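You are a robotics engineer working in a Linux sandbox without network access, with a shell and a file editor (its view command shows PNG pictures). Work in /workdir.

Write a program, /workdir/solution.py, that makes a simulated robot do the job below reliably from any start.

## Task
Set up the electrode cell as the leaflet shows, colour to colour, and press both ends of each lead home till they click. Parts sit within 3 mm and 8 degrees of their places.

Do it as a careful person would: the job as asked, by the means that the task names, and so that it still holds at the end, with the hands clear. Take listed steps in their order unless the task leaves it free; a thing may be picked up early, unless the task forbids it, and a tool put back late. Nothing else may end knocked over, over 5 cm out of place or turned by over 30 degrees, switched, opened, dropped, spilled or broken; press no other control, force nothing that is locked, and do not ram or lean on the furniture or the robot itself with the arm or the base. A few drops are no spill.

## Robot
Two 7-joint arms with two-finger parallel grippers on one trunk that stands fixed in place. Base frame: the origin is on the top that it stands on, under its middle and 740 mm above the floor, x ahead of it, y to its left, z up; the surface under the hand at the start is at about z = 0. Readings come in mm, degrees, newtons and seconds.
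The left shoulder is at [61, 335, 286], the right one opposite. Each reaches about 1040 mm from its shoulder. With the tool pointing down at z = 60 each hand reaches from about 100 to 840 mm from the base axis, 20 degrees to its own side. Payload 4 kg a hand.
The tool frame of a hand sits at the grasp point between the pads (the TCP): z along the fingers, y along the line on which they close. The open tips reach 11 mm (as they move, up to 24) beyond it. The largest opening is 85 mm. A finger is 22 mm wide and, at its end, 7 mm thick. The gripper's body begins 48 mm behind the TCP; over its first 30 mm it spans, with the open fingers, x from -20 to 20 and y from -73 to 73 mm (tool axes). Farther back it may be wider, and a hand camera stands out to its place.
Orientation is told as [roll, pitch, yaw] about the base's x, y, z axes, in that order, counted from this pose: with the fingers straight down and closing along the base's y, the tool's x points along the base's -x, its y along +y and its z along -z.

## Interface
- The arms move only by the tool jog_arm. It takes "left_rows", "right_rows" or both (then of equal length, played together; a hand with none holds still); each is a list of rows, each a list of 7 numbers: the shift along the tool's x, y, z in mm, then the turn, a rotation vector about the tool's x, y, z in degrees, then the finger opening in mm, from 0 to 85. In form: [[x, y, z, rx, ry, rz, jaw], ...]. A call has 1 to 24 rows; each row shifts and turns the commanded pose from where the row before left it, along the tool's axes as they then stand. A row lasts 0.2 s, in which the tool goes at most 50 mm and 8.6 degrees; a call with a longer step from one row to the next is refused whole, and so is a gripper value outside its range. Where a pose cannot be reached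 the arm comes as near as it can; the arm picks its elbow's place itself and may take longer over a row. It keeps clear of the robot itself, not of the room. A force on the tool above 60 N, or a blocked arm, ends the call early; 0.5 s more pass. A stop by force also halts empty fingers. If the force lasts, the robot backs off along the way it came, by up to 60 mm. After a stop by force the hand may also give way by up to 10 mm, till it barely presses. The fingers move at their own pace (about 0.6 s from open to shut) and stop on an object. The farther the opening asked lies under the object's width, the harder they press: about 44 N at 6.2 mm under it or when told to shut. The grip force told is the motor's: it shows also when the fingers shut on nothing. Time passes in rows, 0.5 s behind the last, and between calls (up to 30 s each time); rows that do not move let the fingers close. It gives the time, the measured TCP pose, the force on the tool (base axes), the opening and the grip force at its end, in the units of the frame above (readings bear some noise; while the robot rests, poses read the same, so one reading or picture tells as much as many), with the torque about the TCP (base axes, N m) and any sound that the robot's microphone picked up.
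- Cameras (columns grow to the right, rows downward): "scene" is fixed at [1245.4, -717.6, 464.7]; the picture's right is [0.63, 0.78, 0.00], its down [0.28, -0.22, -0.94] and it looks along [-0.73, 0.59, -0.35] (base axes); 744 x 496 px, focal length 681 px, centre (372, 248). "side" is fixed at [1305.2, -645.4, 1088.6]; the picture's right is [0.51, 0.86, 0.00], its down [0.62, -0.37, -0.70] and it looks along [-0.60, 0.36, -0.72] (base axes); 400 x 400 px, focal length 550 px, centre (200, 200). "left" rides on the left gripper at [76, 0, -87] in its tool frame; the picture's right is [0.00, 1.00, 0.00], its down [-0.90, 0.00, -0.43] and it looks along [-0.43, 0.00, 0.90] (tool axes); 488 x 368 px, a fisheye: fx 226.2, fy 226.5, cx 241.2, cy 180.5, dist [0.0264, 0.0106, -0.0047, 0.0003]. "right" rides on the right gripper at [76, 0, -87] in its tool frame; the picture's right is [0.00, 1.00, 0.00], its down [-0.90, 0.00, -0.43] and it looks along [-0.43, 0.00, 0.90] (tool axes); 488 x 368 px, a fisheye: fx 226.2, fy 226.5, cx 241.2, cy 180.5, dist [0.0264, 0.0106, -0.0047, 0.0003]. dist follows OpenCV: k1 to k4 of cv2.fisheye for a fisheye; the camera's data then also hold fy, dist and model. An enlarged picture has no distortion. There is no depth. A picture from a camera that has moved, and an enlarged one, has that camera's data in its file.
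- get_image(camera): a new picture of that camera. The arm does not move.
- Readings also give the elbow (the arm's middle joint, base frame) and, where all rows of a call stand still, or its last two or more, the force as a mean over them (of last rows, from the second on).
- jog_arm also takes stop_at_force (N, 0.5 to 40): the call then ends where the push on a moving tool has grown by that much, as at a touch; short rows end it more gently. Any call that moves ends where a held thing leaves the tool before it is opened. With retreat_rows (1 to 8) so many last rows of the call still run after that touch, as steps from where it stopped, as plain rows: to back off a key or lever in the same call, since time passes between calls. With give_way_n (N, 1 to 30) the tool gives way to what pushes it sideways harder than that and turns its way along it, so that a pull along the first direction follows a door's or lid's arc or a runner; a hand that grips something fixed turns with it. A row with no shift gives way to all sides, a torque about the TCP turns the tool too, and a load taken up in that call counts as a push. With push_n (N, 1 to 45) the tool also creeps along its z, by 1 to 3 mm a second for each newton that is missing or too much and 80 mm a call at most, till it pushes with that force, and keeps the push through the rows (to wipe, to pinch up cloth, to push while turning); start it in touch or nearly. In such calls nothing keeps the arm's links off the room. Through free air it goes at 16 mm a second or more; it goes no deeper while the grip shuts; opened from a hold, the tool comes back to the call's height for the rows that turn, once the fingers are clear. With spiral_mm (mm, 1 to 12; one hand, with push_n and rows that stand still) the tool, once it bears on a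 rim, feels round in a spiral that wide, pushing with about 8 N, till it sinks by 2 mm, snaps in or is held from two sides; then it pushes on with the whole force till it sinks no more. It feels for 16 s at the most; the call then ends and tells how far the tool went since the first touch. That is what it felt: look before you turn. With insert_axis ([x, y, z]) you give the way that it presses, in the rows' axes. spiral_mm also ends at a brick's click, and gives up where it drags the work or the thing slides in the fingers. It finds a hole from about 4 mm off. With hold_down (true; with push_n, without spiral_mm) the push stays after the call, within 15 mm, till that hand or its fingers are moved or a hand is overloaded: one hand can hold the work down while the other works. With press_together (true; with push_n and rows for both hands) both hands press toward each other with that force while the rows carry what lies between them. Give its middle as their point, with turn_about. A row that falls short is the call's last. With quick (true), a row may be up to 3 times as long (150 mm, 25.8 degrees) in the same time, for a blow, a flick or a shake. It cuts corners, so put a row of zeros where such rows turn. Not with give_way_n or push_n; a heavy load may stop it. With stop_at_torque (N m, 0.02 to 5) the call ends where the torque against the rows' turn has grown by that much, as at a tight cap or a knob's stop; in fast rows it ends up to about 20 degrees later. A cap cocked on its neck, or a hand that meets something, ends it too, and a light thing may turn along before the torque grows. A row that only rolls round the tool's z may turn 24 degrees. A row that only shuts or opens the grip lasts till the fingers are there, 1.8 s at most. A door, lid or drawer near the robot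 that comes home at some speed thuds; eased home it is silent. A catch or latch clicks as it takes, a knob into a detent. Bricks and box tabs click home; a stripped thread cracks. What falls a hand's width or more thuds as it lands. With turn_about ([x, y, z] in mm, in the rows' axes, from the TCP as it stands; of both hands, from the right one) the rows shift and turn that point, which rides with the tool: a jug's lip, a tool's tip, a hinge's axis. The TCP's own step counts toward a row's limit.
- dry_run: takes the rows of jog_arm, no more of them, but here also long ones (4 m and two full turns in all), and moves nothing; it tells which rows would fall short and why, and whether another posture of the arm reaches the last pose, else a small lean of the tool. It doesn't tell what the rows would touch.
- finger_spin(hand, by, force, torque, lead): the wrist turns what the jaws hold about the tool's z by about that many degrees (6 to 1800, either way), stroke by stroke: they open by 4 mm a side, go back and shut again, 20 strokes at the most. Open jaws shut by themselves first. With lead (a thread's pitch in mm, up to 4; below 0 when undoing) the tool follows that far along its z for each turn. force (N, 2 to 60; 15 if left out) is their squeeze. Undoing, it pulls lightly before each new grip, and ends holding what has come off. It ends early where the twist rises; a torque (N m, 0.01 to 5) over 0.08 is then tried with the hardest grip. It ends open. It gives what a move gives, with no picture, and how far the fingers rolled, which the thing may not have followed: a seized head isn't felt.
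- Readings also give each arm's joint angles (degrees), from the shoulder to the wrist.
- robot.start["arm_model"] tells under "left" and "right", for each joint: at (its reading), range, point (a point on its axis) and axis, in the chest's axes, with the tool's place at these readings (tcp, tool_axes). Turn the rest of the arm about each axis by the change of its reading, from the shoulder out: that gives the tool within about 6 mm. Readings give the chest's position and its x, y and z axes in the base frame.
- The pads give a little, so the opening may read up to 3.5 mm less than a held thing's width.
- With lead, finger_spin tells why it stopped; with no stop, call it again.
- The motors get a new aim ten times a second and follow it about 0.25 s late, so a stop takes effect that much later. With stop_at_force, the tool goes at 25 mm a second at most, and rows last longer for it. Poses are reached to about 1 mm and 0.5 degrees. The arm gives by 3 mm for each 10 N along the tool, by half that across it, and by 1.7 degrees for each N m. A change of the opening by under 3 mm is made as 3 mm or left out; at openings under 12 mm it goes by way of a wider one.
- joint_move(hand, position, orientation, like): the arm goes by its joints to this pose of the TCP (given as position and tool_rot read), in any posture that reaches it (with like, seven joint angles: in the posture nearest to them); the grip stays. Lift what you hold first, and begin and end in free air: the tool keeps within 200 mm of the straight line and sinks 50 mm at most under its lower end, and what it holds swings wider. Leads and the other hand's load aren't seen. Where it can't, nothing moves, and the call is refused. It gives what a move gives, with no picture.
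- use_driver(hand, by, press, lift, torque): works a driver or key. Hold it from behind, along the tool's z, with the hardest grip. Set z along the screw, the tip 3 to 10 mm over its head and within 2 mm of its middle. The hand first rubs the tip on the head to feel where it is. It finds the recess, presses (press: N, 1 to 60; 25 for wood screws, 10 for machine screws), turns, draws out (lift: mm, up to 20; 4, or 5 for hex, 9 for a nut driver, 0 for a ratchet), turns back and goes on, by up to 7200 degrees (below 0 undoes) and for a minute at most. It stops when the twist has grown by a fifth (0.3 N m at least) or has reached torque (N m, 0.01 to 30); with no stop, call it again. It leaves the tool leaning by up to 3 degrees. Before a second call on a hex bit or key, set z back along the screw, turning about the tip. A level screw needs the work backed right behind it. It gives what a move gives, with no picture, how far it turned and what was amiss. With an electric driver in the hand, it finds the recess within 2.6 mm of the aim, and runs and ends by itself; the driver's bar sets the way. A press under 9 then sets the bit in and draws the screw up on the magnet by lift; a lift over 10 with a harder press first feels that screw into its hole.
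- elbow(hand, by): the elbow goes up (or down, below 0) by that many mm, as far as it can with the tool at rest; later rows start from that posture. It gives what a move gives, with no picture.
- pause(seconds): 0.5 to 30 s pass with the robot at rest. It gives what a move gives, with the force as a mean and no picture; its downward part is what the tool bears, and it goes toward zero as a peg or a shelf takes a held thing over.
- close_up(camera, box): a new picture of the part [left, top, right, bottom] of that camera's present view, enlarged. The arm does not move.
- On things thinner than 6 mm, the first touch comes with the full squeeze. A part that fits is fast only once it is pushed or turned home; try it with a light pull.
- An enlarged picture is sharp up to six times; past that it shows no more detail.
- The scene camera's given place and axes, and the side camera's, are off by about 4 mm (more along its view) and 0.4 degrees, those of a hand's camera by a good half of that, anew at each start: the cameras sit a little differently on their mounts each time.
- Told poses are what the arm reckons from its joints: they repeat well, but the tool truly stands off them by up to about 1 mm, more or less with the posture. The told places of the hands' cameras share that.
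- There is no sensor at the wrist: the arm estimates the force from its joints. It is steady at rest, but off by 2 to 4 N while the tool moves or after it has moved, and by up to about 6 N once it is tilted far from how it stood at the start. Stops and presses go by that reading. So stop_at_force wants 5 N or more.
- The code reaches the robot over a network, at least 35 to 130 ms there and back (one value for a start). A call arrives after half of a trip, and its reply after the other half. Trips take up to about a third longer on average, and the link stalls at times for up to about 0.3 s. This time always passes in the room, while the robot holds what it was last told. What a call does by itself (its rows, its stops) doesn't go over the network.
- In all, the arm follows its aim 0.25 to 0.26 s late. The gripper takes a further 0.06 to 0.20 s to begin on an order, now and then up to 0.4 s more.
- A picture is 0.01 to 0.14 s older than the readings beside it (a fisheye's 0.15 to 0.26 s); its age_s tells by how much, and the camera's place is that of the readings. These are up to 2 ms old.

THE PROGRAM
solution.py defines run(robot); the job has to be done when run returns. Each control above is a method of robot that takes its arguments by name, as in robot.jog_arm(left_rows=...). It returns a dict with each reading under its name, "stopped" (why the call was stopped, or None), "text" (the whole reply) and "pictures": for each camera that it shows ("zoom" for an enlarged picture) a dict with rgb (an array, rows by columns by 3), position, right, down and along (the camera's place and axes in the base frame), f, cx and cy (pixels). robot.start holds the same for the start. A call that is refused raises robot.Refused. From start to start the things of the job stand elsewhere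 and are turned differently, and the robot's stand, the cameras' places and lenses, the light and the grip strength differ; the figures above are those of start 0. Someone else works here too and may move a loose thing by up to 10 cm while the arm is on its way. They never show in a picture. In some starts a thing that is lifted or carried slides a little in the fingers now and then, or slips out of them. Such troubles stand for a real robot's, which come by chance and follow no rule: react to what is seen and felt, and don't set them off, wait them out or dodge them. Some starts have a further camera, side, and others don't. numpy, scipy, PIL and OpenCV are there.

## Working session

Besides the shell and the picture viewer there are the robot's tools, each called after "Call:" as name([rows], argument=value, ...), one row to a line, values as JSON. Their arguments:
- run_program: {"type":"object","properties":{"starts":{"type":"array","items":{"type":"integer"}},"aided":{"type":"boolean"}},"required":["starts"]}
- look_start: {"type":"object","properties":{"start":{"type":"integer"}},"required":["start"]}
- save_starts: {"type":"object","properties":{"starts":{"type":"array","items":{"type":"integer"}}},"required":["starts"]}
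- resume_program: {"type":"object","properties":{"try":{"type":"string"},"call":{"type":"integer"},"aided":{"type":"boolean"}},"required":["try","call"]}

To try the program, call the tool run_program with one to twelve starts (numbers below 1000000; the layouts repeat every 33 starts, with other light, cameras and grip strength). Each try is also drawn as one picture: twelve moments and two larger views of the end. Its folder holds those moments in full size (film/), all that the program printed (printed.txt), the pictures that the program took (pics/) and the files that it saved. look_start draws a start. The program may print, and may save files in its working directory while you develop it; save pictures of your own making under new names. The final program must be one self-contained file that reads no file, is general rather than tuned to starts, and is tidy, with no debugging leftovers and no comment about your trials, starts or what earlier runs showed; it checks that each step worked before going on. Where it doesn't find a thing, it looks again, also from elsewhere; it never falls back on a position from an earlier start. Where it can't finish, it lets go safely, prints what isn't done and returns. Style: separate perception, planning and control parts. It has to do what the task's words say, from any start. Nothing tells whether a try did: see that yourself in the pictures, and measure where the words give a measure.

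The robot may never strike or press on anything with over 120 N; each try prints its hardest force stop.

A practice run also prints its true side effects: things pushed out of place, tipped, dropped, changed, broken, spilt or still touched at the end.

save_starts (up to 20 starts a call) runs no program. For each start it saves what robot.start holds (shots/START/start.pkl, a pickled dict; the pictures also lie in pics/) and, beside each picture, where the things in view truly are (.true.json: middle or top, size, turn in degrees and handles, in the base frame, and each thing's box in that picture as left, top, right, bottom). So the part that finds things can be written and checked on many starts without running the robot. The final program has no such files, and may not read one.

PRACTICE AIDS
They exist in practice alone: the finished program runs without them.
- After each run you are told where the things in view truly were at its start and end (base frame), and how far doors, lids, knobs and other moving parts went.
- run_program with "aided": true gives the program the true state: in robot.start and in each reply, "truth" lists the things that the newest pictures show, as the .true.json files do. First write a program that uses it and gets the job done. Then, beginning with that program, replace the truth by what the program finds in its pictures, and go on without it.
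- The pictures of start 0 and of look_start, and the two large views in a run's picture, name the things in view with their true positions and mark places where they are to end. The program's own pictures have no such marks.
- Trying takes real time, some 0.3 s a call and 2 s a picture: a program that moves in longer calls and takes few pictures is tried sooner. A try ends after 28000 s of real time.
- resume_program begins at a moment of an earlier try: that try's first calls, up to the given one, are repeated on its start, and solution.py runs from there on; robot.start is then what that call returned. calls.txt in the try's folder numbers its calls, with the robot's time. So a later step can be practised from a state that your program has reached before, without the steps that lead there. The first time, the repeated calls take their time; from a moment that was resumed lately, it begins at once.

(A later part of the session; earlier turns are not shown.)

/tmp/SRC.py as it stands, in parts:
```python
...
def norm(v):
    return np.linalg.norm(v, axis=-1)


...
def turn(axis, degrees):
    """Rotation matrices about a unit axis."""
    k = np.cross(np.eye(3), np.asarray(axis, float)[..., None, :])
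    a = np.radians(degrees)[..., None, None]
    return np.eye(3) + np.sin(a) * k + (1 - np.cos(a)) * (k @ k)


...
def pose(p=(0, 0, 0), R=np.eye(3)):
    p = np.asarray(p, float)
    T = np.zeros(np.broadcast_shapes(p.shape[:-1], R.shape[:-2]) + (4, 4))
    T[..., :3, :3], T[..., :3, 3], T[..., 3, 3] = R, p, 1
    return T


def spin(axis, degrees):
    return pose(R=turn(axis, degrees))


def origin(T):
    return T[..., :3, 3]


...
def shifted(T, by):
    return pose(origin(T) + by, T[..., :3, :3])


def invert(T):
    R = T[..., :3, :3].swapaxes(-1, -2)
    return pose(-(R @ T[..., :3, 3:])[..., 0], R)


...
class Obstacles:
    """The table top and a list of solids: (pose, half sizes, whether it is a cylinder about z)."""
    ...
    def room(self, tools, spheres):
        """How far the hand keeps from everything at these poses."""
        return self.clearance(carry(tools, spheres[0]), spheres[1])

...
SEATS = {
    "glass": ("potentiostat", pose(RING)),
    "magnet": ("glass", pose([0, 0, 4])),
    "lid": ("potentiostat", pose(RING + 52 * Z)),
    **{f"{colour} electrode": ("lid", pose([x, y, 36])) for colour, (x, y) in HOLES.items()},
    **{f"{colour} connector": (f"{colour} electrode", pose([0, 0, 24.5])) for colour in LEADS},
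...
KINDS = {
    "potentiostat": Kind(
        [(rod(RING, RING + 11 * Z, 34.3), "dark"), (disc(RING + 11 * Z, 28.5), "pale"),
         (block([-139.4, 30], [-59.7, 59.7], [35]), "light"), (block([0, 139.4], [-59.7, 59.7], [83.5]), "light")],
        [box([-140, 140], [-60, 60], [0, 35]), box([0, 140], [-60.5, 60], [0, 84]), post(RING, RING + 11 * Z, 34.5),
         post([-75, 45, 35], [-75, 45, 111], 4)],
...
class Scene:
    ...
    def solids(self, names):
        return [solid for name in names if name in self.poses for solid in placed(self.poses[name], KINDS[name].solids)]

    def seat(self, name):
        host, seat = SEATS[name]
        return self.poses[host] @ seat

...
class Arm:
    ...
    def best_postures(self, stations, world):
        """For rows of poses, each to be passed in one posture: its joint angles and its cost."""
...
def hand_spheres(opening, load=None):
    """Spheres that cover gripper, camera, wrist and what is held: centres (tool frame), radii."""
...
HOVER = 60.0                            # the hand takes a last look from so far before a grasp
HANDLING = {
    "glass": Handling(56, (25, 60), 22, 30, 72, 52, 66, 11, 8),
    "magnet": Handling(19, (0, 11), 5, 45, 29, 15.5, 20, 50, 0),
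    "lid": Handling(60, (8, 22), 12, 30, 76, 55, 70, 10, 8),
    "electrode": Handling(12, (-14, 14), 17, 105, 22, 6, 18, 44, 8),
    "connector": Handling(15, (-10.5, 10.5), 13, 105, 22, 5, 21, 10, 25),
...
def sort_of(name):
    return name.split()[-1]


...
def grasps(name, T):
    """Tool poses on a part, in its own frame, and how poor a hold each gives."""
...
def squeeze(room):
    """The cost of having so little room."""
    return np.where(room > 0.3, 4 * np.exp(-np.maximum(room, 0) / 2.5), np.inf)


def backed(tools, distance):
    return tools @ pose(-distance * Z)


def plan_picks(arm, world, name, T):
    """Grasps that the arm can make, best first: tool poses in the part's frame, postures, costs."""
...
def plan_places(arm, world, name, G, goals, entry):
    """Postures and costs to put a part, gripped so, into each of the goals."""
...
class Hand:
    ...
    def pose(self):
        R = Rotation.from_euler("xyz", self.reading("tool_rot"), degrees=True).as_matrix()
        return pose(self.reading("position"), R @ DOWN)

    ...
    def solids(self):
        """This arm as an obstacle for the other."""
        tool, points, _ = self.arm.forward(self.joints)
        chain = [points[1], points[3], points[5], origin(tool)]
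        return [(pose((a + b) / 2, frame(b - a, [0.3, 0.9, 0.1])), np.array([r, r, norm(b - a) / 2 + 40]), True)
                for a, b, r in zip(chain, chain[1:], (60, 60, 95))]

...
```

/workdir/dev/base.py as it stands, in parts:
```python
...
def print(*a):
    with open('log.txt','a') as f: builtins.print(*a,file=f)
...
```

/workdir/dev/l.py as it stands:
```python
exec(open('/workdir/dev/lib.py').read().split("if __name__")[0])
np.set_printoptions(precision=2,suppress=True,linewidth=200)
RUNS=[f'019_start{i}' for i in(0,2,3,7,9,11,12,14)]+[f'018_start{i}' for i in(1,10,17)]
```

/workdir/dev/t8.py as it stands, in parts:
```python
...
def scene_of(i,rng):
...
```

```bash
cd /workdir; cat > dev/t9.py <<'E'
exec(open('/workdir/dev/t8.py').read().split("if __name__")[0])
rng=np.random.default_rng(0)
for i in range(20):
    S,arm=scene_of(i,rng)
    for n in['lid','magnet','blue connector','green connector']:
        if n not in S.poses: continue
        how=HANDLING[sort_of(n)]; T=S.poses[n]
        W=Obstacles(S.fixed+S.solids(o for o in S.poses if o!=n),-5)
        if len(plan_picks(arm,W,n,T)[0]): continue
        G,c=grasps(n,T); own=Obstacles(KINDS[n].solids[1:],-np.inf); o=np.minimum(*(own.room(G,hand_spheres(w)) for w in(how.gape,how.width)))
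        q,st=arm.best_postures(np.stack([backed(T@G,HOVER),T@G,shifted(T@G,50*Z)],1),W)
        rm=np.min([W.room(backed(T@G,d),hand_spheres(how.gape)) for d in(0,20,HOVER)],0)
        print(i,n,origin(T).round(),'dist',round(norm((origin(T)-arm.shoulder)[:2])),len(G),'own',(o>-.2).sum(),'reach',np.isfinite(st).sum(),'room',(rm>.3).sum(),'o&r',((o>-.2)&np.isfinite(st)).sum(),'o&room',((o>-.2)&(rm>.3)).sum())
print(np.degrees(arm.limits).round())
E
python3 dev/t9.py
```

```text
0 blue connector [922. -56.   8.] dist 905 190 own 48 reach 0 room 184 o&r 0 o&room 48
1 blue connector [725. -39.   8.] dist 726 190 own 48 reach 56 room 138 o&r 12 o&room 32
4 green connector [ 713. -124.    8.] dist 685 190 own 48 reach 100 room 58 o&r 28 o&room 6
9 green connector [ 716. -162.    8.] dist 678 190 own 48 reach 146 room 42 o&r 36 o&room 12
10 blue connector [844. -46.   8.] dist 834 190 own 48 reach 0 room 184 o&r 0 o&room 48
10 green connector [ 880. -318.    8.] dist 820 190 own 48 reach 0 room 184 o&r 0 o&room 48
15 magnet [  96. -203.    0.] dist 132 144 own 144 reach 0 room 96 o&r 0 o&room 96
17 blue connector [ 572. -221.    8.] dist 523 190 own 48 reach 155 room 0 o&r 44 o&room 0
18 blue connector [787. -35.   8.] dist 784 190 own 48 reach 0 room 180 o&r 0 o&room 44
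[[-175.  175.]
 [-126.  126.]
 [-175.  175.]
 [  12.  145.]
 [-175.  175.]
 [-117.  117.]
 [-175.  175.]]
```

```bash
cd /workdir; cat > dev/t9.py <<'E'
exec(open('/workdir/dev/t8.py').read().split("if __name__")[0])
rng=np.random.default_rng(0)
for i in (0,8,6):
    S,arm=scene_of(i,rng)
    for n in list(SEATS)[:7]: S.poses[n]=S.seat(n)
    P=S.poses['potentiostat']; print('start',i,origin(P))
    for n in['blue connector','red connector','green connector']:
      how=HANDLING['connector']
      W2=Obstacles(S.fixed+S.solids(o for o in S.poses if o!=n and o!=SEATS[n][0]),-5)
      for tilt in(45,60,75,90):
        for flip in(0,180):
          T=pose([500,-250,7.5],turn(Y,90)@turn(Z,90)); G,c=grasps(n,T); own=Obstacles(KINDS[n].solids[1:],-np.inf); o=np.minimum(*(own.room(G,hand_spheres(w)) for w in(how.gape,how.width)))
          c=c+squeeze(o+.5)/2; t=np.degrees(np.arctan2(G[:,2,0]*(1 if flip else -1),-G[:,2,2])); c[(abs(abs(t)-tilt)>1)|((G[:,2,0]>0)!=bool(flip))&(tilt!=0)]=np.inf
          g=G[c.argmin()]; az=np.arange(0,360,15); goals=S.seat(n)@spin(Z,az); a=(invert(P)@goals@g)[:,:2,2]; a=np.round(np.degrees(np.arctan2(-a[:,1],-a[:,0])))%360; k=np.argsort(a)
          q,cost=plan_places(arm,W2,n,g,goals,22*Z)
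          print(n[:3],tilt,'camup' if g[2,0]>0 else 'camdn',f'{c.min():.1f}',' '.join('  . ' if not np.isfinite(x) else f'{x:4.1f}' for x in cost[k]))
      S.poses[n]=S.seat(n); KINDS[n].solids.append(KINDS[n].solids[1]); S.poses[n]=S.seat(n)@spin(Z,45 if n[0]=='r' else 135)
    print(' '*16,' '.join(f'{x:4.0f}' for x in a[k]))
E
python3 dev/t9.py
```

```text
start 0 [ 530. -118.    0.]
blu 45 camdn 1.9   .    .    .    .    .    .   2.3   .    .    .    .    .   3.2   .    .    .    .    .   1.8   .    .    .    .    . 
blu 45 camup 1.9   .    .    .    .    .    .   2.6   .    .    .    .    .   3.1   .    .    .    .    .   2.0   .    .    .    .    . 
blu 60 camdn 1.6   .    .    .    .    .    .    .    .    .    .    .    .    .    .    .    .    .    .   2.9   .    .    .    .    . 
blu 60 camup 1.6   .    .    .    .    .    .    .    .    .    .    .    .    .    .    .    .    .    .   3.2   .    .    .    .    . 
blu 75 camdn 0.8   .    .    .    .    .    .    .    .    .    .    .    .    .    .    .    .    .    .    .    .    .    .    .    . 
blu 75 camup 0.8   .    .    .    .    .    .    .    .    .    .    .    .    .    .    .    .    .    .    .    .    .    .    .    . 
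blu 90 camdn 0.8   .    .    .    .    .    .    .    .    .    .    .    .    .    .    .    .    .    .    .    .    .    .    .    . 
blu 90 camup 0.8   .    .    .    .    .    .    .    .    .    .    .    .    .    .    .    .    .    .    .    .    .    .    .    . 
red 45 camdn 1.9   .    .    .    .    .    .    .    .    .    .    .    .    .    .    .    .    .    .   1.5  0.8  0.6  0.8  1.9   . 
red 45 camup 1.9   .    .    .    .    .    .    .    .    .    .    .    .    .    .    .    .    .    .   1.7  0.9  0.7  1.0  2.2   . 
red 60 camdn 1.6   .    .    .    .    .    .    .    .    .    .    .    .    .    .    .    .    .    .   1.9  0.7  0.8  1.6   .    . 
red 60 camup 1.6   .    .    .    .    .    .    .    .    .    .    .    .    .    .    .    .    .    .   2.3  1.1  1.0  1.7   .    . 
red 75 camdn 0.8   .    .    .    .    .    .    .    .    .    .    .    .    .    .    .    .    .    .   3.6  1.2  1.3  2.8   .    . 
red 75 camup 0.8   .    .    .    .    .    .    .    .    .    .    .    .    .    .    .    .    .    .   4.0  1.7  1.5  2.9   .    . 
red 90 camdn 0.8   .    .    .    .    .    .    .    .    .    .    .    .    .    .    .    .    .    .    .   2.1  2.2   .    .    . 
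red 90 camup 0.8   .    .    .    .    .    .    .    .    .    .    .    .    .    .    .    .    .    .    .   2.5  2.3   .    .    . 
gre 45 camdn 1.9   .    .    .    .    .    .    .    .    .    .    .    .    .    .    .    .    .   2.3   .    .    .    .    .    . 
gre 45 camup 1.9   .    .    .    .    .    .    .    .    .    .    .    .    .    .    .    .    .   2.6   .    .    .    .    .    . 
gre 60 camdn 1.6   .    .    .    .    .    .    .    .    .    .    .    .    .    .    .    .    .   2.7   .    .    .    .    .    . 
gre 60 camup 1.6   .    .    .    .    .    .    .    .    .    .    .    .    .    .    .    .    .   2.8   .    .    .    .    .    . 
gre 75 camdn 0.8   .    .    .    .    .    .    .    .    .    .    .    .    .    .    .    .    .   2.9   .    .    .    .    .    . 
gre 75 camup 0.8   .    .    .    .    .    .    .    .    .    .    .    .    .    .    .    .    .   3.0   .    .    .    .    .    . 
gre 90 camdn 0.8   .    .    .    .    .    .    .    .    .    .    .    .    .    .    .    .    .   3.2   .    .    .    .    .    . 
gre 90 camup 0.8   .    .    .    .    .    .    .    .    .    .    .    .    .    .    .    .    .   3.3   .    .    .    .    .    . 
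                    0   15   30   45   60   75   90  105  120  135  150  165  180  195  210  225  240  255  270  285  300  315  330  345
start 8 [470. 118.   0.]
blu 45 camdn 1.9  2.3  1.0  0.5  0.3  0.5  1.2  3.1   .    .    .    .    .    .    .    .    .    .    .   1.7   .    .    .    .    . 
blu 45 camup 1.9  2.1  1.1  0.6  0.4  0.6  1.3  3.3   .    .    .    .    .    .    .    .    .    .    .   1.8   .    .    .    .    . 
blu 60 camdn 1.6   .   1.3  0.6   .    .    .    .    .    .    .    .    .    .    .    .    .    .    .   2.8   .    .    .    .    . 
blu 60 camup 1.6   .   1.2  0.8   .    .    .    .    .    .    .    .    .    .    .    .    .    .    .   3.0   .    .    .    .    . 
blu 75 camdn 0.8   .    .    .    .    .    .    .    .    .    .    .    .    .    .    .    .    .    .    .    .    .    .    .    . 
blu 75 camup 0.8   .   1.6   .    .    .    .    .    .    .    .    .    .    .    .    .    .    .    .    .    .    .    .    .    . 
blu 90 camdn 0.8   .    .    .    .    .    .    .    .    .    .    .    .    .    .    .    .    .    .    .    .    .    .    .    . 
blu 90 camup 0.8   .    .    .    .    .    .    .    .    .    .    .    .    .    .    .    .    .    .    .    .    .    .    .    . 
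red 45 camdn 1.9   .    .    .    .    .    .    .    .    .    .    .    .    .    .    .    .    .    .   1.4  0.9  0.9  1.7   .    . 
red 45 camup 1.9   .    .    .    .    .    .    .    .    .    .    .    .    .    .    .    .    .    .   1.5  1.0  1.0  1.4   .    . 
red 60 camdn 1.6   .    .    .    .    .    .    .    .    .    .    .    .    .    .    .    .    .    .   1.8  0.9  1.5   .    .    . 
red 60 camup 1.6   .    .    .    .    .    .    .    .    .    .    .    .    .    .    .    .    .    .   2.1  1.0  1.3   .    .    . 
red 75 camdn 0.8   .    .    .    .    .    .    .    .    .    .    .    .    .    .    .    .    .    .   3.6  1.2  1.7   .    .    . 
red 75 camup 0.8   .    .    .    .    .    .    .    .    .    .    .    .    .    .    .    .    .    .   3.9  1.3  1.5   .    .    . 
red 90 camdn 0.8   .    .    .    .    .    .    .    .    .    .    .    .    .    .    .    .    .    .    .   1.9  2.0   .    .    . 
red 90 camup 0.8   .    .    .    .    .    .    .    .    .    .    .    .    .    .    .    .    .    .    .   1.9  1.8   .    .    . 
gre 45 camdn 1.9   .    .    .    .    .    .    .    .    .    .    .    .    .    .    .   2.2  1.2  1.7   .    .    .    .    .    . 
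gre 45 camup 1.9   .    .    .    .    .    .    .    .    .    .    .    .    .    .    .   2.3  1.3  1.8   .    .    .    .    .    . 
gre 60 camdn 1.6   .    .    .    .    .    .    .    .    .    .    .    .    .    .    .    .   1.9  2.0   .    .    .    .    .    . 
gre 60 camup 1.6   .    .    .    .    .    .    .    .    .    .    .    .    .    .    .    .   2.0  2.1   .    .    .    .    .    . 
gre 75 camdn 0.8   .    .    .    .    .    .    .    .    .    .    .    .    .    .    .    .   3.1  2.5   .    .    .    .    .    . 
gre 75 camup 0.8   .    .    .    .    .    .    .    .    .    .    .    .    .    .    .    .   3.1  2.6   .    .    .    .    .    . 
gre 90 camdn 0.8   .    .    .    .    .    .    .    .    .    .    .    .    .    .    .    .    .   3.3   .    .    .    .    .    . 
gre 90 camup 0.8   .    .    .    .    .    .    .    .    .    .    .    .    .    .    .    .    .   3.4   .    .    .    .    .    . 
                    0   15   30   45   60   75   90  105  120  135  150  165  180  195  210  225  240  255  270  285  300  315  330  345
start 6 [ 630. -118.    0.]
blu 45 camdn 1.9   .    .    .    .    .    .    .    .    .    .    .    .   2.3   .    .    .    .    .   1.7   .    .    .    .    . 
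blu 45 camup 1.9   .    .    .    .    .    .    .    .    .    .    .    .   2.1   .    .    .    .    .   1.7   .    .    .    .    . 
blu 60 camdn 1.6   .    .    .    .    .    .    .    .    .    .    .    .   4.7   .    .    .    .    .   2.7   .    .    .    .    . 
blu 60 camup 1.6   .    .    .    .    .    .    .    .    .    .    .    .   4.0   .    .    .    .    .   2.9   .    .    .    .    . 
blu 75 camdn 0.8   .    .    .    .    .    .    .    .    .    .    .    .    .    .    .    .    .    .    .    .    .    .    .    . 
blu 75 camup 0.8   .    .    .    .    .    .    .    .    .    .    .    .    .    .    .    .    .    .    .    .    .    .    .    . 
blu 90 camdn 0.8   .    .    .    .    .    .    .    .    .    .    .    .    .    .    .    .    .    .    .    .    .    .    .    . 
blu 90 camup 0.8   .    .    .    .    .    .    .    .    .    .    .    .    .    .    .    .    .    .    .    .    .    .    .    . 
red 45 camdn 1.9   .    .    .    .    .    .    .    .    .    .    .    .    .    .    .    .    .    .   1.4  0.8  0.9  2.8   .    . 
red 45 camup 1.9   .    .    .    .    .    .    .    .    .    .    .    .    .    .    .    .    .    .   1.4  0.9  1.0  2.9   .    . 
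red 60 camdn 1.6   .    .    .    .    .    .    .    .    .    .    .    .    .    .    .    .    .    .   1.8  0.8  1.7   .    .    . 
red 60 camup 1.6   .    .    .    .    .    .    .    .    .    .    .    .    .    .    .    .    .    .   1.9  1.0  1.7   .    .    . 
red 75 camdn 0.8   .    .    .    .    .    .    .    .    .    .    .    .    .    .    .    .    .    .   3.6  1.5  3.0   .    .    . 
red 75 camup 0.8   .    .    .    .    .    .    .    .    .    .    .    .    .    .    .    .    .    .   3.9  1.7  3.0   .    .    . 
red 90 camdn 0.8   .    .    .    .    .    .    .    .    .    .    .    .    .    .    .    .    .    .    .   2.5   .    .    .    . 
red 90 camup 0.8   .    .    .    .    .    .    .    .    .    .    .    .    .    .    .    .    .    .    .   2.6   .    .    .    . 
gre 45 camdn 1.9   .    .    .    .    .    .    .    .    .    .    .    .   2.6  2.8  2.5  1.6  1.1  1.8   .    .    .    .    .    . 
gre 45 camup 1.9   .    .    .    .    .    .    .    .    .    .    .    .   2.2  2.2  1.9  1.2  1.2  1.9   .    .    .    .    .    . 
gre 60 camdn 1.6   .    .    .    .    .    .    .    .    .    .    .    .    .    .    .    .   1.8  2.0   .    .    .    .    .    . 
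gre 60 camup 1.6   .    .    .    .    .    .    .    .    .    .    .    .    .    .    .    .   1.6  2.1   .    .    .    .    .    . 
gre 75 camdn 0.8   .    .    .    .    .    .    .    .    .    .    .    .    .    .    .    .   2.1  2.2   .    .    .    .    .    . 
gre 75 camup 0.8   .    .    .    .    .    .    .    .    .    .    .    .    .    .    .    .   1.8  2.3   .    .    .    .    .    . 
gre 90 camdn 0.8   .    .    .    .    .    .    .    .    .    .    .    .    .    .    .    .   2.3  2.8   .    .    .    .    .    . 
gre 90 camup 0.8   .    .    .    .    .    .    .    .    .    .    .    .    .    .    .    .   2.1  2.8   .    .    .    .    .    . 
                    0   15   30   45   60   75   90  105  120  135  150  165  180  195  210  225  240  255  270  285  300  315  330  345
```

```bash
cd /workdir; ls; ls src dev runs; wc -l src/*; cat src/a_geometry.py src/b_view.py
```

```text
dev
pics
runs
shots
solution.py
src
start0
dev:
base.py
dbg.py
e1.py
e10.py
e2.py
e3.py
e4.py
e5.py
e6.py
e7.py
e8.py
e9.py
ed.py
grid.py
kin.py
l.py
lib.py
mk.sh
s1.py
sheet.py
t1.py
t2.py
t3.py
t4.py
t5.py
t6.py
t7.py
t8.py
t9.py
tab.py

runs:
002_start0
003_start0
004_start0
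005_start0
006_start0
007_start0
007_start33
008_start0
008_start33
009_start0
010_start0
011_start0
012_start0
013_start0
014_start0
015_start0
016_start0
016_start8
017_start8
018_start0
018_start1
018_start10
018_start11
018_start12
018_start14
018_start17
018_start2
018_start3
018_start5
018_start7
018_start9
019_start0
019_start11
019_start12
019_start14
019_start2
019_start3
019_start7
019_start9

src:
a_geometry.py
b_view.py
c_things.py
d_motion.py
e_plan.py
f_hand.py
  183 src/a_geometry.py
  198 src/b_view.py
  155 src/c_things.py
  215 src/d_motion.py
  140 src/e_plan.py
  127 src/f_hand.py
 1018 total
"""Set up the electrode cell as its leaflet shows.

The glass goes into the ring, the magnet into the glass, the lid on top with its fork round the
rod, the gas tube and the electrodes into the holes of their colours, the connectors onto the
electrodes and the plugs into their sockets.

The file has five parts: geometry, perception, planning, control and the job itself.
Lengths are in mm, angles in degrees (joint angles in radians), poses are 4 x 4 matrices.
"""
from typing import NamedTuple

import cv2
import numpy as np
from scipy import ndimage
from scipy.spatial.transform import Rotation

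# ======================================================================================
# Geometry
# ======================================================================================

X, Y, Z = np.eye(3)
DOWN = np.diag([-1.0, 1.0, -1.0])       # the tool's axes at roll = pitch = yaw = 0


class Trouble(Exception):
    """A step didn't work out; it may be tried again."""


def norm(v):
    return np.linalg.norm(v, axis=-1)


def dot(a, b):
    return (a * b).sum(-1, keepdims=True)


def unit(v):
    v = np.asarray(v, float)
    return v / np.maximum(norm(v), 1e-9)[..., None]


def angle(a, b):
    return np.degrees(np.arccos(np.clip(dot(unit(a), unit(b))[..., 0], -1, 1)))


def heading(degrees, elevation=0.0):
    a, e = np.broadcast_arrays(np.radians(degrees), np.radians(elevation))
    return np.stack([np.cos(a) * np.cos(e), np.sin(a) * np.cos(e), np.sin(e)], -1)


def grid(*values):
    """All combinations of the values, as one flat array for each."""
    return [g.ravel() for g in np.meshgrid(*[np.asarray(v, float) for v in values], indexing="ij")]


def turn(axis, degrees):
    """Rotation matrices about a unit axis."""
    k = np.cross(np.eye(3), np.asarray(axis, float)[..., None, :])
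    a = np.radians(degrees)[..., None, None]
    return np.eye(3) + np.sin(a) * k + (1 - np.cos(a)) * (k @ k)


def rotvec(R):
    return Rotation.from_matrix(R.reshape(-1, 3, 3)).as_rotvec(degrees=True).reshape(R.shape[:-1])


def frame(z, x):
    """The rotation with this z axis and an x axis as near as can be to the given one."""
    z = unit(z)
    x = unit(x - z * dot(np.asarray(x, float), z))
    return np.stack(np.broadcast_arrays(x, np.cross(z, x), z), -1)


def pose(p=(0, 0, 0), R=np.eye(3)):
    p = np.asarray(p, float)
    T = np.zeros(np.broadcast_shapes(p.shape[:-1], R.shape[:-2]) + (4, 4))
    T[..., :3, :3], T[..., :3, 3], T[..., 3, 3] = R, p, 1
    return T


def spin(axis, degrees):
    return pose(R=turn(axis, degrees))


def origin(T):
    return T[..., :3, 3]


def axis(T, i):
    return T[..., :3, i]


def shifted(T, by):
    return pose(origin(T) + by, T[..., :3, :3])


def invert(T):
    R = T[..., :3, :3].swapaxes(-1, -2)
    return pose(-(R @ T[..., :3, 3:])[..., 0], R)


def carry(T, points):
    """Points, given in the frames T, in the frame that T is given in."""
    points = np.asarray(points, float)
    if points.ndim == 1:
        return T[..., :3, :3] @ points + origin(T)
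    return points @ T[..., :3, :3].swapaxes(-1, -2) + origin(T)[..., None, :]


def gap(A, B):
    """Distance and angle between two poses."""
    D = invert(A) @ B
    return norm(origin(D)), norm(rotvec(D[..., :3, :3]))


def straight(A, B, step=45.0, twist=7.5):
    """Poses on the straight way from A (left out) to B."""
    distance, degrees = gap(A, B)
    count = int(max(1, np.ceil(distance / step), np.ceil(degrees / twist)))
    s = np.arange(1, count + 1) / count
    v = rotvec(A[:3, :3].T @ B[:3, :3])
    return pose(origin(A) + s[:, None] * (origin(B) - origin(A)), A[:3, :3] @ turn(unit(v), s * degrees))


def box(xs, ys, zs):
    low, high = np.array([xs, ys, zs], float).T
    return pose((low + high) / 2), (high - low) / 2, False


def post(a, b, radius):
    a, b = np.array(a, float), np.array(b, float)
    return pose((a + b) / 2, frame(b - a, [0.3, 0.5, 0.1])), np.array([radius, radius, norm(b - a) / 2]), True


def placed(T, solids):
    return [(T @ P, half, is_round) for P, half, is_round in solids]


class Obstacles:
    """The table top and a list of solids: (pose, half sizes, whether it is a cylinder about z)."""

    def __init__(self, solids, floor=0.0):
        self.solids, self.floor = solids, floor

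    def distance(self, points, within=130.0):
        flat = points.reshape(-1, 3)
        distance = flat[:, 2] - self.floor
        x, y, z = np.ascontiguousarray(flat.T)
        for T, half, is_round in self.solids:
            (cx, cy, cz), (ex, ey, ez) = origin(T), abs(T[:3, :3]) @ half + within
            near = np.flatnonzero((abs(x - cx) < ex) & (abs(y - cy) < ey) & (abs(z - cz) < ez))
            local = abs((flat[near] - origin(T)) @ T[:3, :3])
            if is_round:
                a = b = np.hypot(local[:, 0], local[:, 1]) - half[0]
            else:
                a, b = local[:, 0] - half[0], local[:, 1] - half[1]
            c = local[:, 2] - half[2]
            outside = np.maximum(a, 0) ** 2 + np.maximum(c, 0) ** 2 + (0 if is_round else np.maximum(b, 0) ** 2)
            inside = np.minimum(np.maximum(np.maximum(a, b), c), 0)
            distance[near] = np.minimum(distance[near], np.sqrt(outside) + inside)
        return distance.reshape(points.shape[:-1])

    def clearance(self, centres, radii):
        return (self.distance(centres, np.max(radii) + 40) - radii).min(-1)

    def room(self, tools, spheres):
        """How far the hand keeps from everything at these poses."""
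        return self.clearance(carry(tools, spheres[0]), spheres[1])

    def in_sight(self, eyes, target, spare=18.0):
        """Whether nothing stands between the eyes and a target, its near surroundings aside."""
        reach = norm(eyes - target)[..., None, None]
        steps = spare + np.linspace(0, 1, 24)[:, None] ** 1.5 * (reach - spare)
        return self.clearance(target + unit(eyes - target)[..., None, :] * steps, 7.0) > 0


def tip_reach(opening):
    """How far the fingertips lie beyond the TCP: they swing on links as they close."""
    return np.sqrt(57.5 ** 2 - (opening / 2 - 5.7) ** 2) - 33.0


# The hand camera in the tool frame; its axes are the picture's right, its down and the view.
CAMERA = pose([76, 0, -87], frame([-0.431, 0, 0.902], Y))


# ======================================================================================
# Perception
# ======================================================================================

HUES = {"red": 2, "green": 133, "blue": -139, "yellow": 50}
# What the inside of an outline is like against its outside: a view's layer, and a gain.
LOOKS = {"light": (0, 4.0), "dark": (0, -4.0), "pale": (0, 12.0), "dim": (0, -12.0),
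         **{colour: (i + 1, 3.0) for i, colour in enumerate(HUES)}}


def project(v, focal, centre, dist):
    """Pixel places of points in a camera's frame."""
    if dist is None:
        return centre + focal * v[..., :2] / np.maximum(v[..., 2:], 1e-3)
    r = np.maximum(np.hypot(v[..., :1], v[..., 1:2]), 1e-9)
    t = np.arctan2(r, v[..., 2:])
    return centre + focal * v[..., :2] / r * t * np.polyval([*dist[::-1], 1], t * t)


def colour_cast(rgb):
    """The colour of grey, which most of the room is."""
    pixels = rgb[::3, ::3].reshape(-1, 3).astype(np.float32)
    pixels = pixels[(pixels.min(1) > 30) & (pixels.max(1) < 245)]
    return np.median(pixels / pixels.mean(1, keepdims=True), 0)


class View:
    """A picture with its camera, split into layers: brightness, and how much of each colour."""

    def __init__(self, picture, correction, cast):
        self.camera = correction @ pose(picture["position"], frame(picture["along"], picture["right"]))
        self.eye = origin(self.camera)
        self.focal = np.array([picture["f"], picture.get("fy", picture["f"])])
        self.centre = np.array([picture["cx"], picture["cy"]])
        self.dist = picture.get("dist") if picture.get("model") == "fisheye" else None
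        self.size = np.array(picture["rgb"].shape[1::-1])
        r, g, b = cv2.split(cv2.GaussianBlur(picture["rgb"].astype(np.float32) / np.float32(cast), (0, 0), 0.7))
        bright = np.maximum(np.maximum(r, g), b) + 10
        u, v = (r - (g + b) / 2) / bright, (g - b) * 0.866 / bright
        layers = [(r + g + b) / 3]
        for hue in HUES.values():
            c, s, _ = np.float32(heading(hue))
            layers.append(np.clip((u * c + v * s - 1.3 * abs(v * c - u * s) - 0.08) / 0.3, 0, 1))
        self.layers = np.array(layers)

    def project(self, points):
        return project((points - self.eye) @ self.camera[:3, :3], self.focal, self.centre, self.dist) - 0.5

    def shows(self, points, margin=2):
        pixels = self.project(points)
        return ((pixels > margin) & (pixels < self.size - 1 - margin)).all(-1)

    def sample(self, layer, points):
        pixels = self.project(points)
        places = np.broadcast_arrays(layer, pixels[..., 1], pixels[..., 0])
        return ndimage.map_coordinates(self.layers, places, order=1, mode="nearest")


# ---- Models: lists of convex parts, each given by its corners and its looks ----

def disc(centre, radius, normal=Z):
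    R = frame(normal, [0.3, 0.5, 0.1])
    return centre + radius * heading(np.arange(0, 360, 10 if radius > 10 else 20)) @ R.T


def rod(a, b, radius, end_radius=None):
    a, b = np.array(a, float), np.array(b, float)
    return np.r_[disc(a, radius, b - a), disc(b, end_radius or radius, b - a)]


def block(xs, ys, zs):
    return np.stack(grid(xs, ys, zs), -1)


def outline(model, eye, count):
    """About so many points on a model's outlines: places, outward directions and looks."""
    R = frame(model[0][0].mean(0) - eye, [0.3, 0.5, 0.1])
    loops = []
    for corners, _ in model:
        v = (corners - eye) @ R
        flat = v[:, :2] / v[:, 2:]
        order = cv2.convexHull(np.float32(flat * 1000), returnPoints=False).ravel()
        order = np.r_[order, order[0]]
        loops.append((corners[order], flat[order], np.r_[0, np.cumsum(norm(np.diff(flat[order], axis=0)))]))
    step = sum(length[-1] for _, _, length in loops) / count
    places, tangents, parts = [], [], []
    for i, (corners, _, length) in enumerate(loops):
        s = np.arange(step / 2, length[-1], step)
        k = np.searchsorted(length, s) - 1
        side = corners[k + 1] - corners[k]
        places.append(corners[k] + side * ((s - length[k]) / (length[k + 1] - length[k]))[:, None])
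        tangents.append(side)
        parts.append(np.full(len(s), i))
    places, tangents, parts = map(np.concatenate, (places, tangents, parts))
    looks = np.array([LOOKS[name] for _, name in model])[parts]
    v = (places - eye) @ R
    keep = np.ones(len(places), bool)
    for i, (_, flat, _) in enumerate(loops):              # parts that look alike merge
        alike = np.flatnonzero((looks == LOOKS[model[i][1]]).all(1) & (parts != i))
        side, off = unit(np.diff(flat, axis=0)), (v[alike, :2] / v[alike, 2:])[:, None] - flat[:-1]
        keep[alike] &= (side[:, 0] * off[..., 1] - side[:, 1] * off[..., 0] < -0.002).any(1)
    return places[keep], unit(np.cross(tangents, places - eye))[keep], looks[keep]


def find_edges(view, places, outward, looks, reach):
    """How far outward of each place its edge lies in the picture, and how clear it is (0 to 1)."""
    pixel = norm(places - view.eye) / view.focal[0]
    step = np.maximum(reach / 6, 0.9 * pixel)
    s = np.arange(-8, 9) * step[:, None]
    values = view.sample(looks[:, :1], places[:, None] + s[..., None] * outward[:, None])
    inner, outer = values[:, :-2], values[:, 2:]
    drop = (inner - outer) * looks[:, 1:]
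    contrast = np.tanh(drop / np.where(looks[:, :1] == 0, (inner + outer) / 2 + 15, 1))[:, 1:-1]
    before, at, after = drop[:, :-2], drop[:, 1:-1], drop[:, 2:]
    contrast = np.where((at >= before) & (at > after), np.maximum(contrast, 0), 0)
    best = (np.arange(len(places)), (contrast * np.exp(-(np.arange(-6, 7) / 6) ** 2)).argmax(1))
    fine = (after - before)[best] / np.maximum(2 * (2 * at - before - after)[best], 1e-6)
    return s[:, 2:-2][best] + np.clip(fine, -0.5, 0.5) * step, contrast[best], pixel


def fit(model, views, guess, spread, reaches, axes=np.eye(3), count=160):
    """Move a model from a guess onto its edges in the views. Gives the pose and the share of the
    outline that the views bear out.

    The spread tells how far off the guess may be, along and about the axes. The edges are sought
    within each of the reaches in turn.
    """
    spread = np.array(spread) * np.r_[1, 1, 1, np.radians([1, 1, 1])]
    T, moved, share = guess, np.zeros(6), 0.0
    for reach in reaches:
        rows = []
        for view in views:
            places, outward, looks = outline(model, carry(invert(T), view.eye), count)
            places, outward = carry(T, places), outward @ T[:3, :3].T
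            seen = view.shows(places)
            places, outward = places[seen], outward[seen]
            rows.append(np.column_stack([outward @ axes, np.cross(places - origin(T), outward) @ axes,
                                         *find_edges(view, places, outward, looks[seen], reach)]))
        rows = np.concatenate(rows)
        J, (off, clear, pixel) = rows[:, :6] * spread, rows[:, 6:].T
        width, change = np.maximum(reach / 3, pixel), np.zeros(6)
        for _ in range(4):
            weight = clear / (1 + ((off - J @ change) / width) ** 2) ** 2 / (3 * width) ** 2
            change = np.linalg.solve(J.T * weight @ J + np.eye(6), J.T * weight @ off - moved)
        moved += change
        shift, twist = (change * spread).reshape(2, 3) @ axes.T
        T = pose(origin(T) + shift, turn(unit(twist), np.degrees(norm(twist))) @ T[:3, :3])
        share = (clear * np.exp(-((off - J @ change) / (1.5 * width)) ** 2)).sum() / max(len(rows), 0.6 * count)
    return T, share


def best_fit(model, views, guesses, spread, reach, axes=np.eye(3)):
    """The best fit from several guesses, whose outlines may be up to the reach off."""
    pixel = min(norm(origin(guesses[0]) - view.eye) / view.focal[0] for view in views)
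    reaches = np.geomspace(reach, max(2 * pixel, 1.2), 8)
    if len(guesses) > 3:
        shares = [fit(model, views, T, spread, reaches[:3], axes, 80)[1] for T in guesses]
        guesses = [guesses[i] for i in np.argsort(shares)[::-1][:max(3, len(guesses) // 6)]]
    return max((fit(model, views, T, spread, reaches, axes) for T in guesses), key=lambda found: found[1])


def calibrate(views, tool, opening):
    """From where a hand's camera is told to be to where its own fingers show it (tool frame)."""
    face, tip, camera = opening / 2, tip_reach(opening), tool @ CAMERA
    sides = [block([11], [s * (face + 1.6), s * (face + 6.6)], [tip - 38.1, tip - 3.9]) for s in (-1, 1)]
    model = [(carry(invert(CAMERA), corners), "light") for corners in sides]
    fits = [fit(model, views, camera @ pose(shift), (3, 3, 3, 0.15, 0.15, 0.15), np.geomspace(4, 0.3, 8))
            for shift in block([-2, 2], [-3, 0, 3], [-3, 3])]
    seen, share = max(fits, key=lambda found: found[1])
    return CAMERA @ invert(seen) @ tool, share


def spots(view, look, height, radius, inner, area):
    """Places at this height that look like a disc or a ring, as (strength, place)."""
    cell = max(1.5, (radius - inner) / 6)
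    xs, ys = (np.arange(low, high, cell) for low, high in area)
    places = np.stack(np.broadcast_arrays(xs[:, None], ys, height), -1)
    layer, gain = LOOKS[look]
    x, y = np.moveaxis(np.float32(view.project(places)), -1, 0)
    values = cv2.remap(view.layers[layer], x, y, cv2.INTER_LINEAR, borderMode=cv2.BORDER_REPLICATE)
    count = int((1.4 * radius + 6) / cell)
    r = np.hypot(*np.ogrid[-count:count + 1, -count:count + 1]) * cell
    inside = (r < radius) & (r >= inner)
    if layer > 0:
        kernel = np.exp(-(r / radius) ** 2)
        kernel /= kernel.sum()
    else:
        around = ~inside & (r < count * cell) & (r > inner / 1.4)
        kernel = inside / inside.sum() - around / around.sum()
        values = np.log(values + 15) * np.float32(np.sign(gain))
        if inner:
            values = np.tanh(abs(gain) * ndimage.white_tophat(values, int(2.5 * (radius - inner) / cell)))
    strength = cv2.filter2D(values, -1, np.float32(kernel))
    strength *= (x > 0) & (y > 0) & (x < view.size[0]) & (y < view.size[1])
    peaks = (strength == ndimage.maximum_filter(strength, 2 * int((radius + 8) / cell) + 1)) & (strength > 0.1)
    return list(zip(strength[peaks], places[peaks]))
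```

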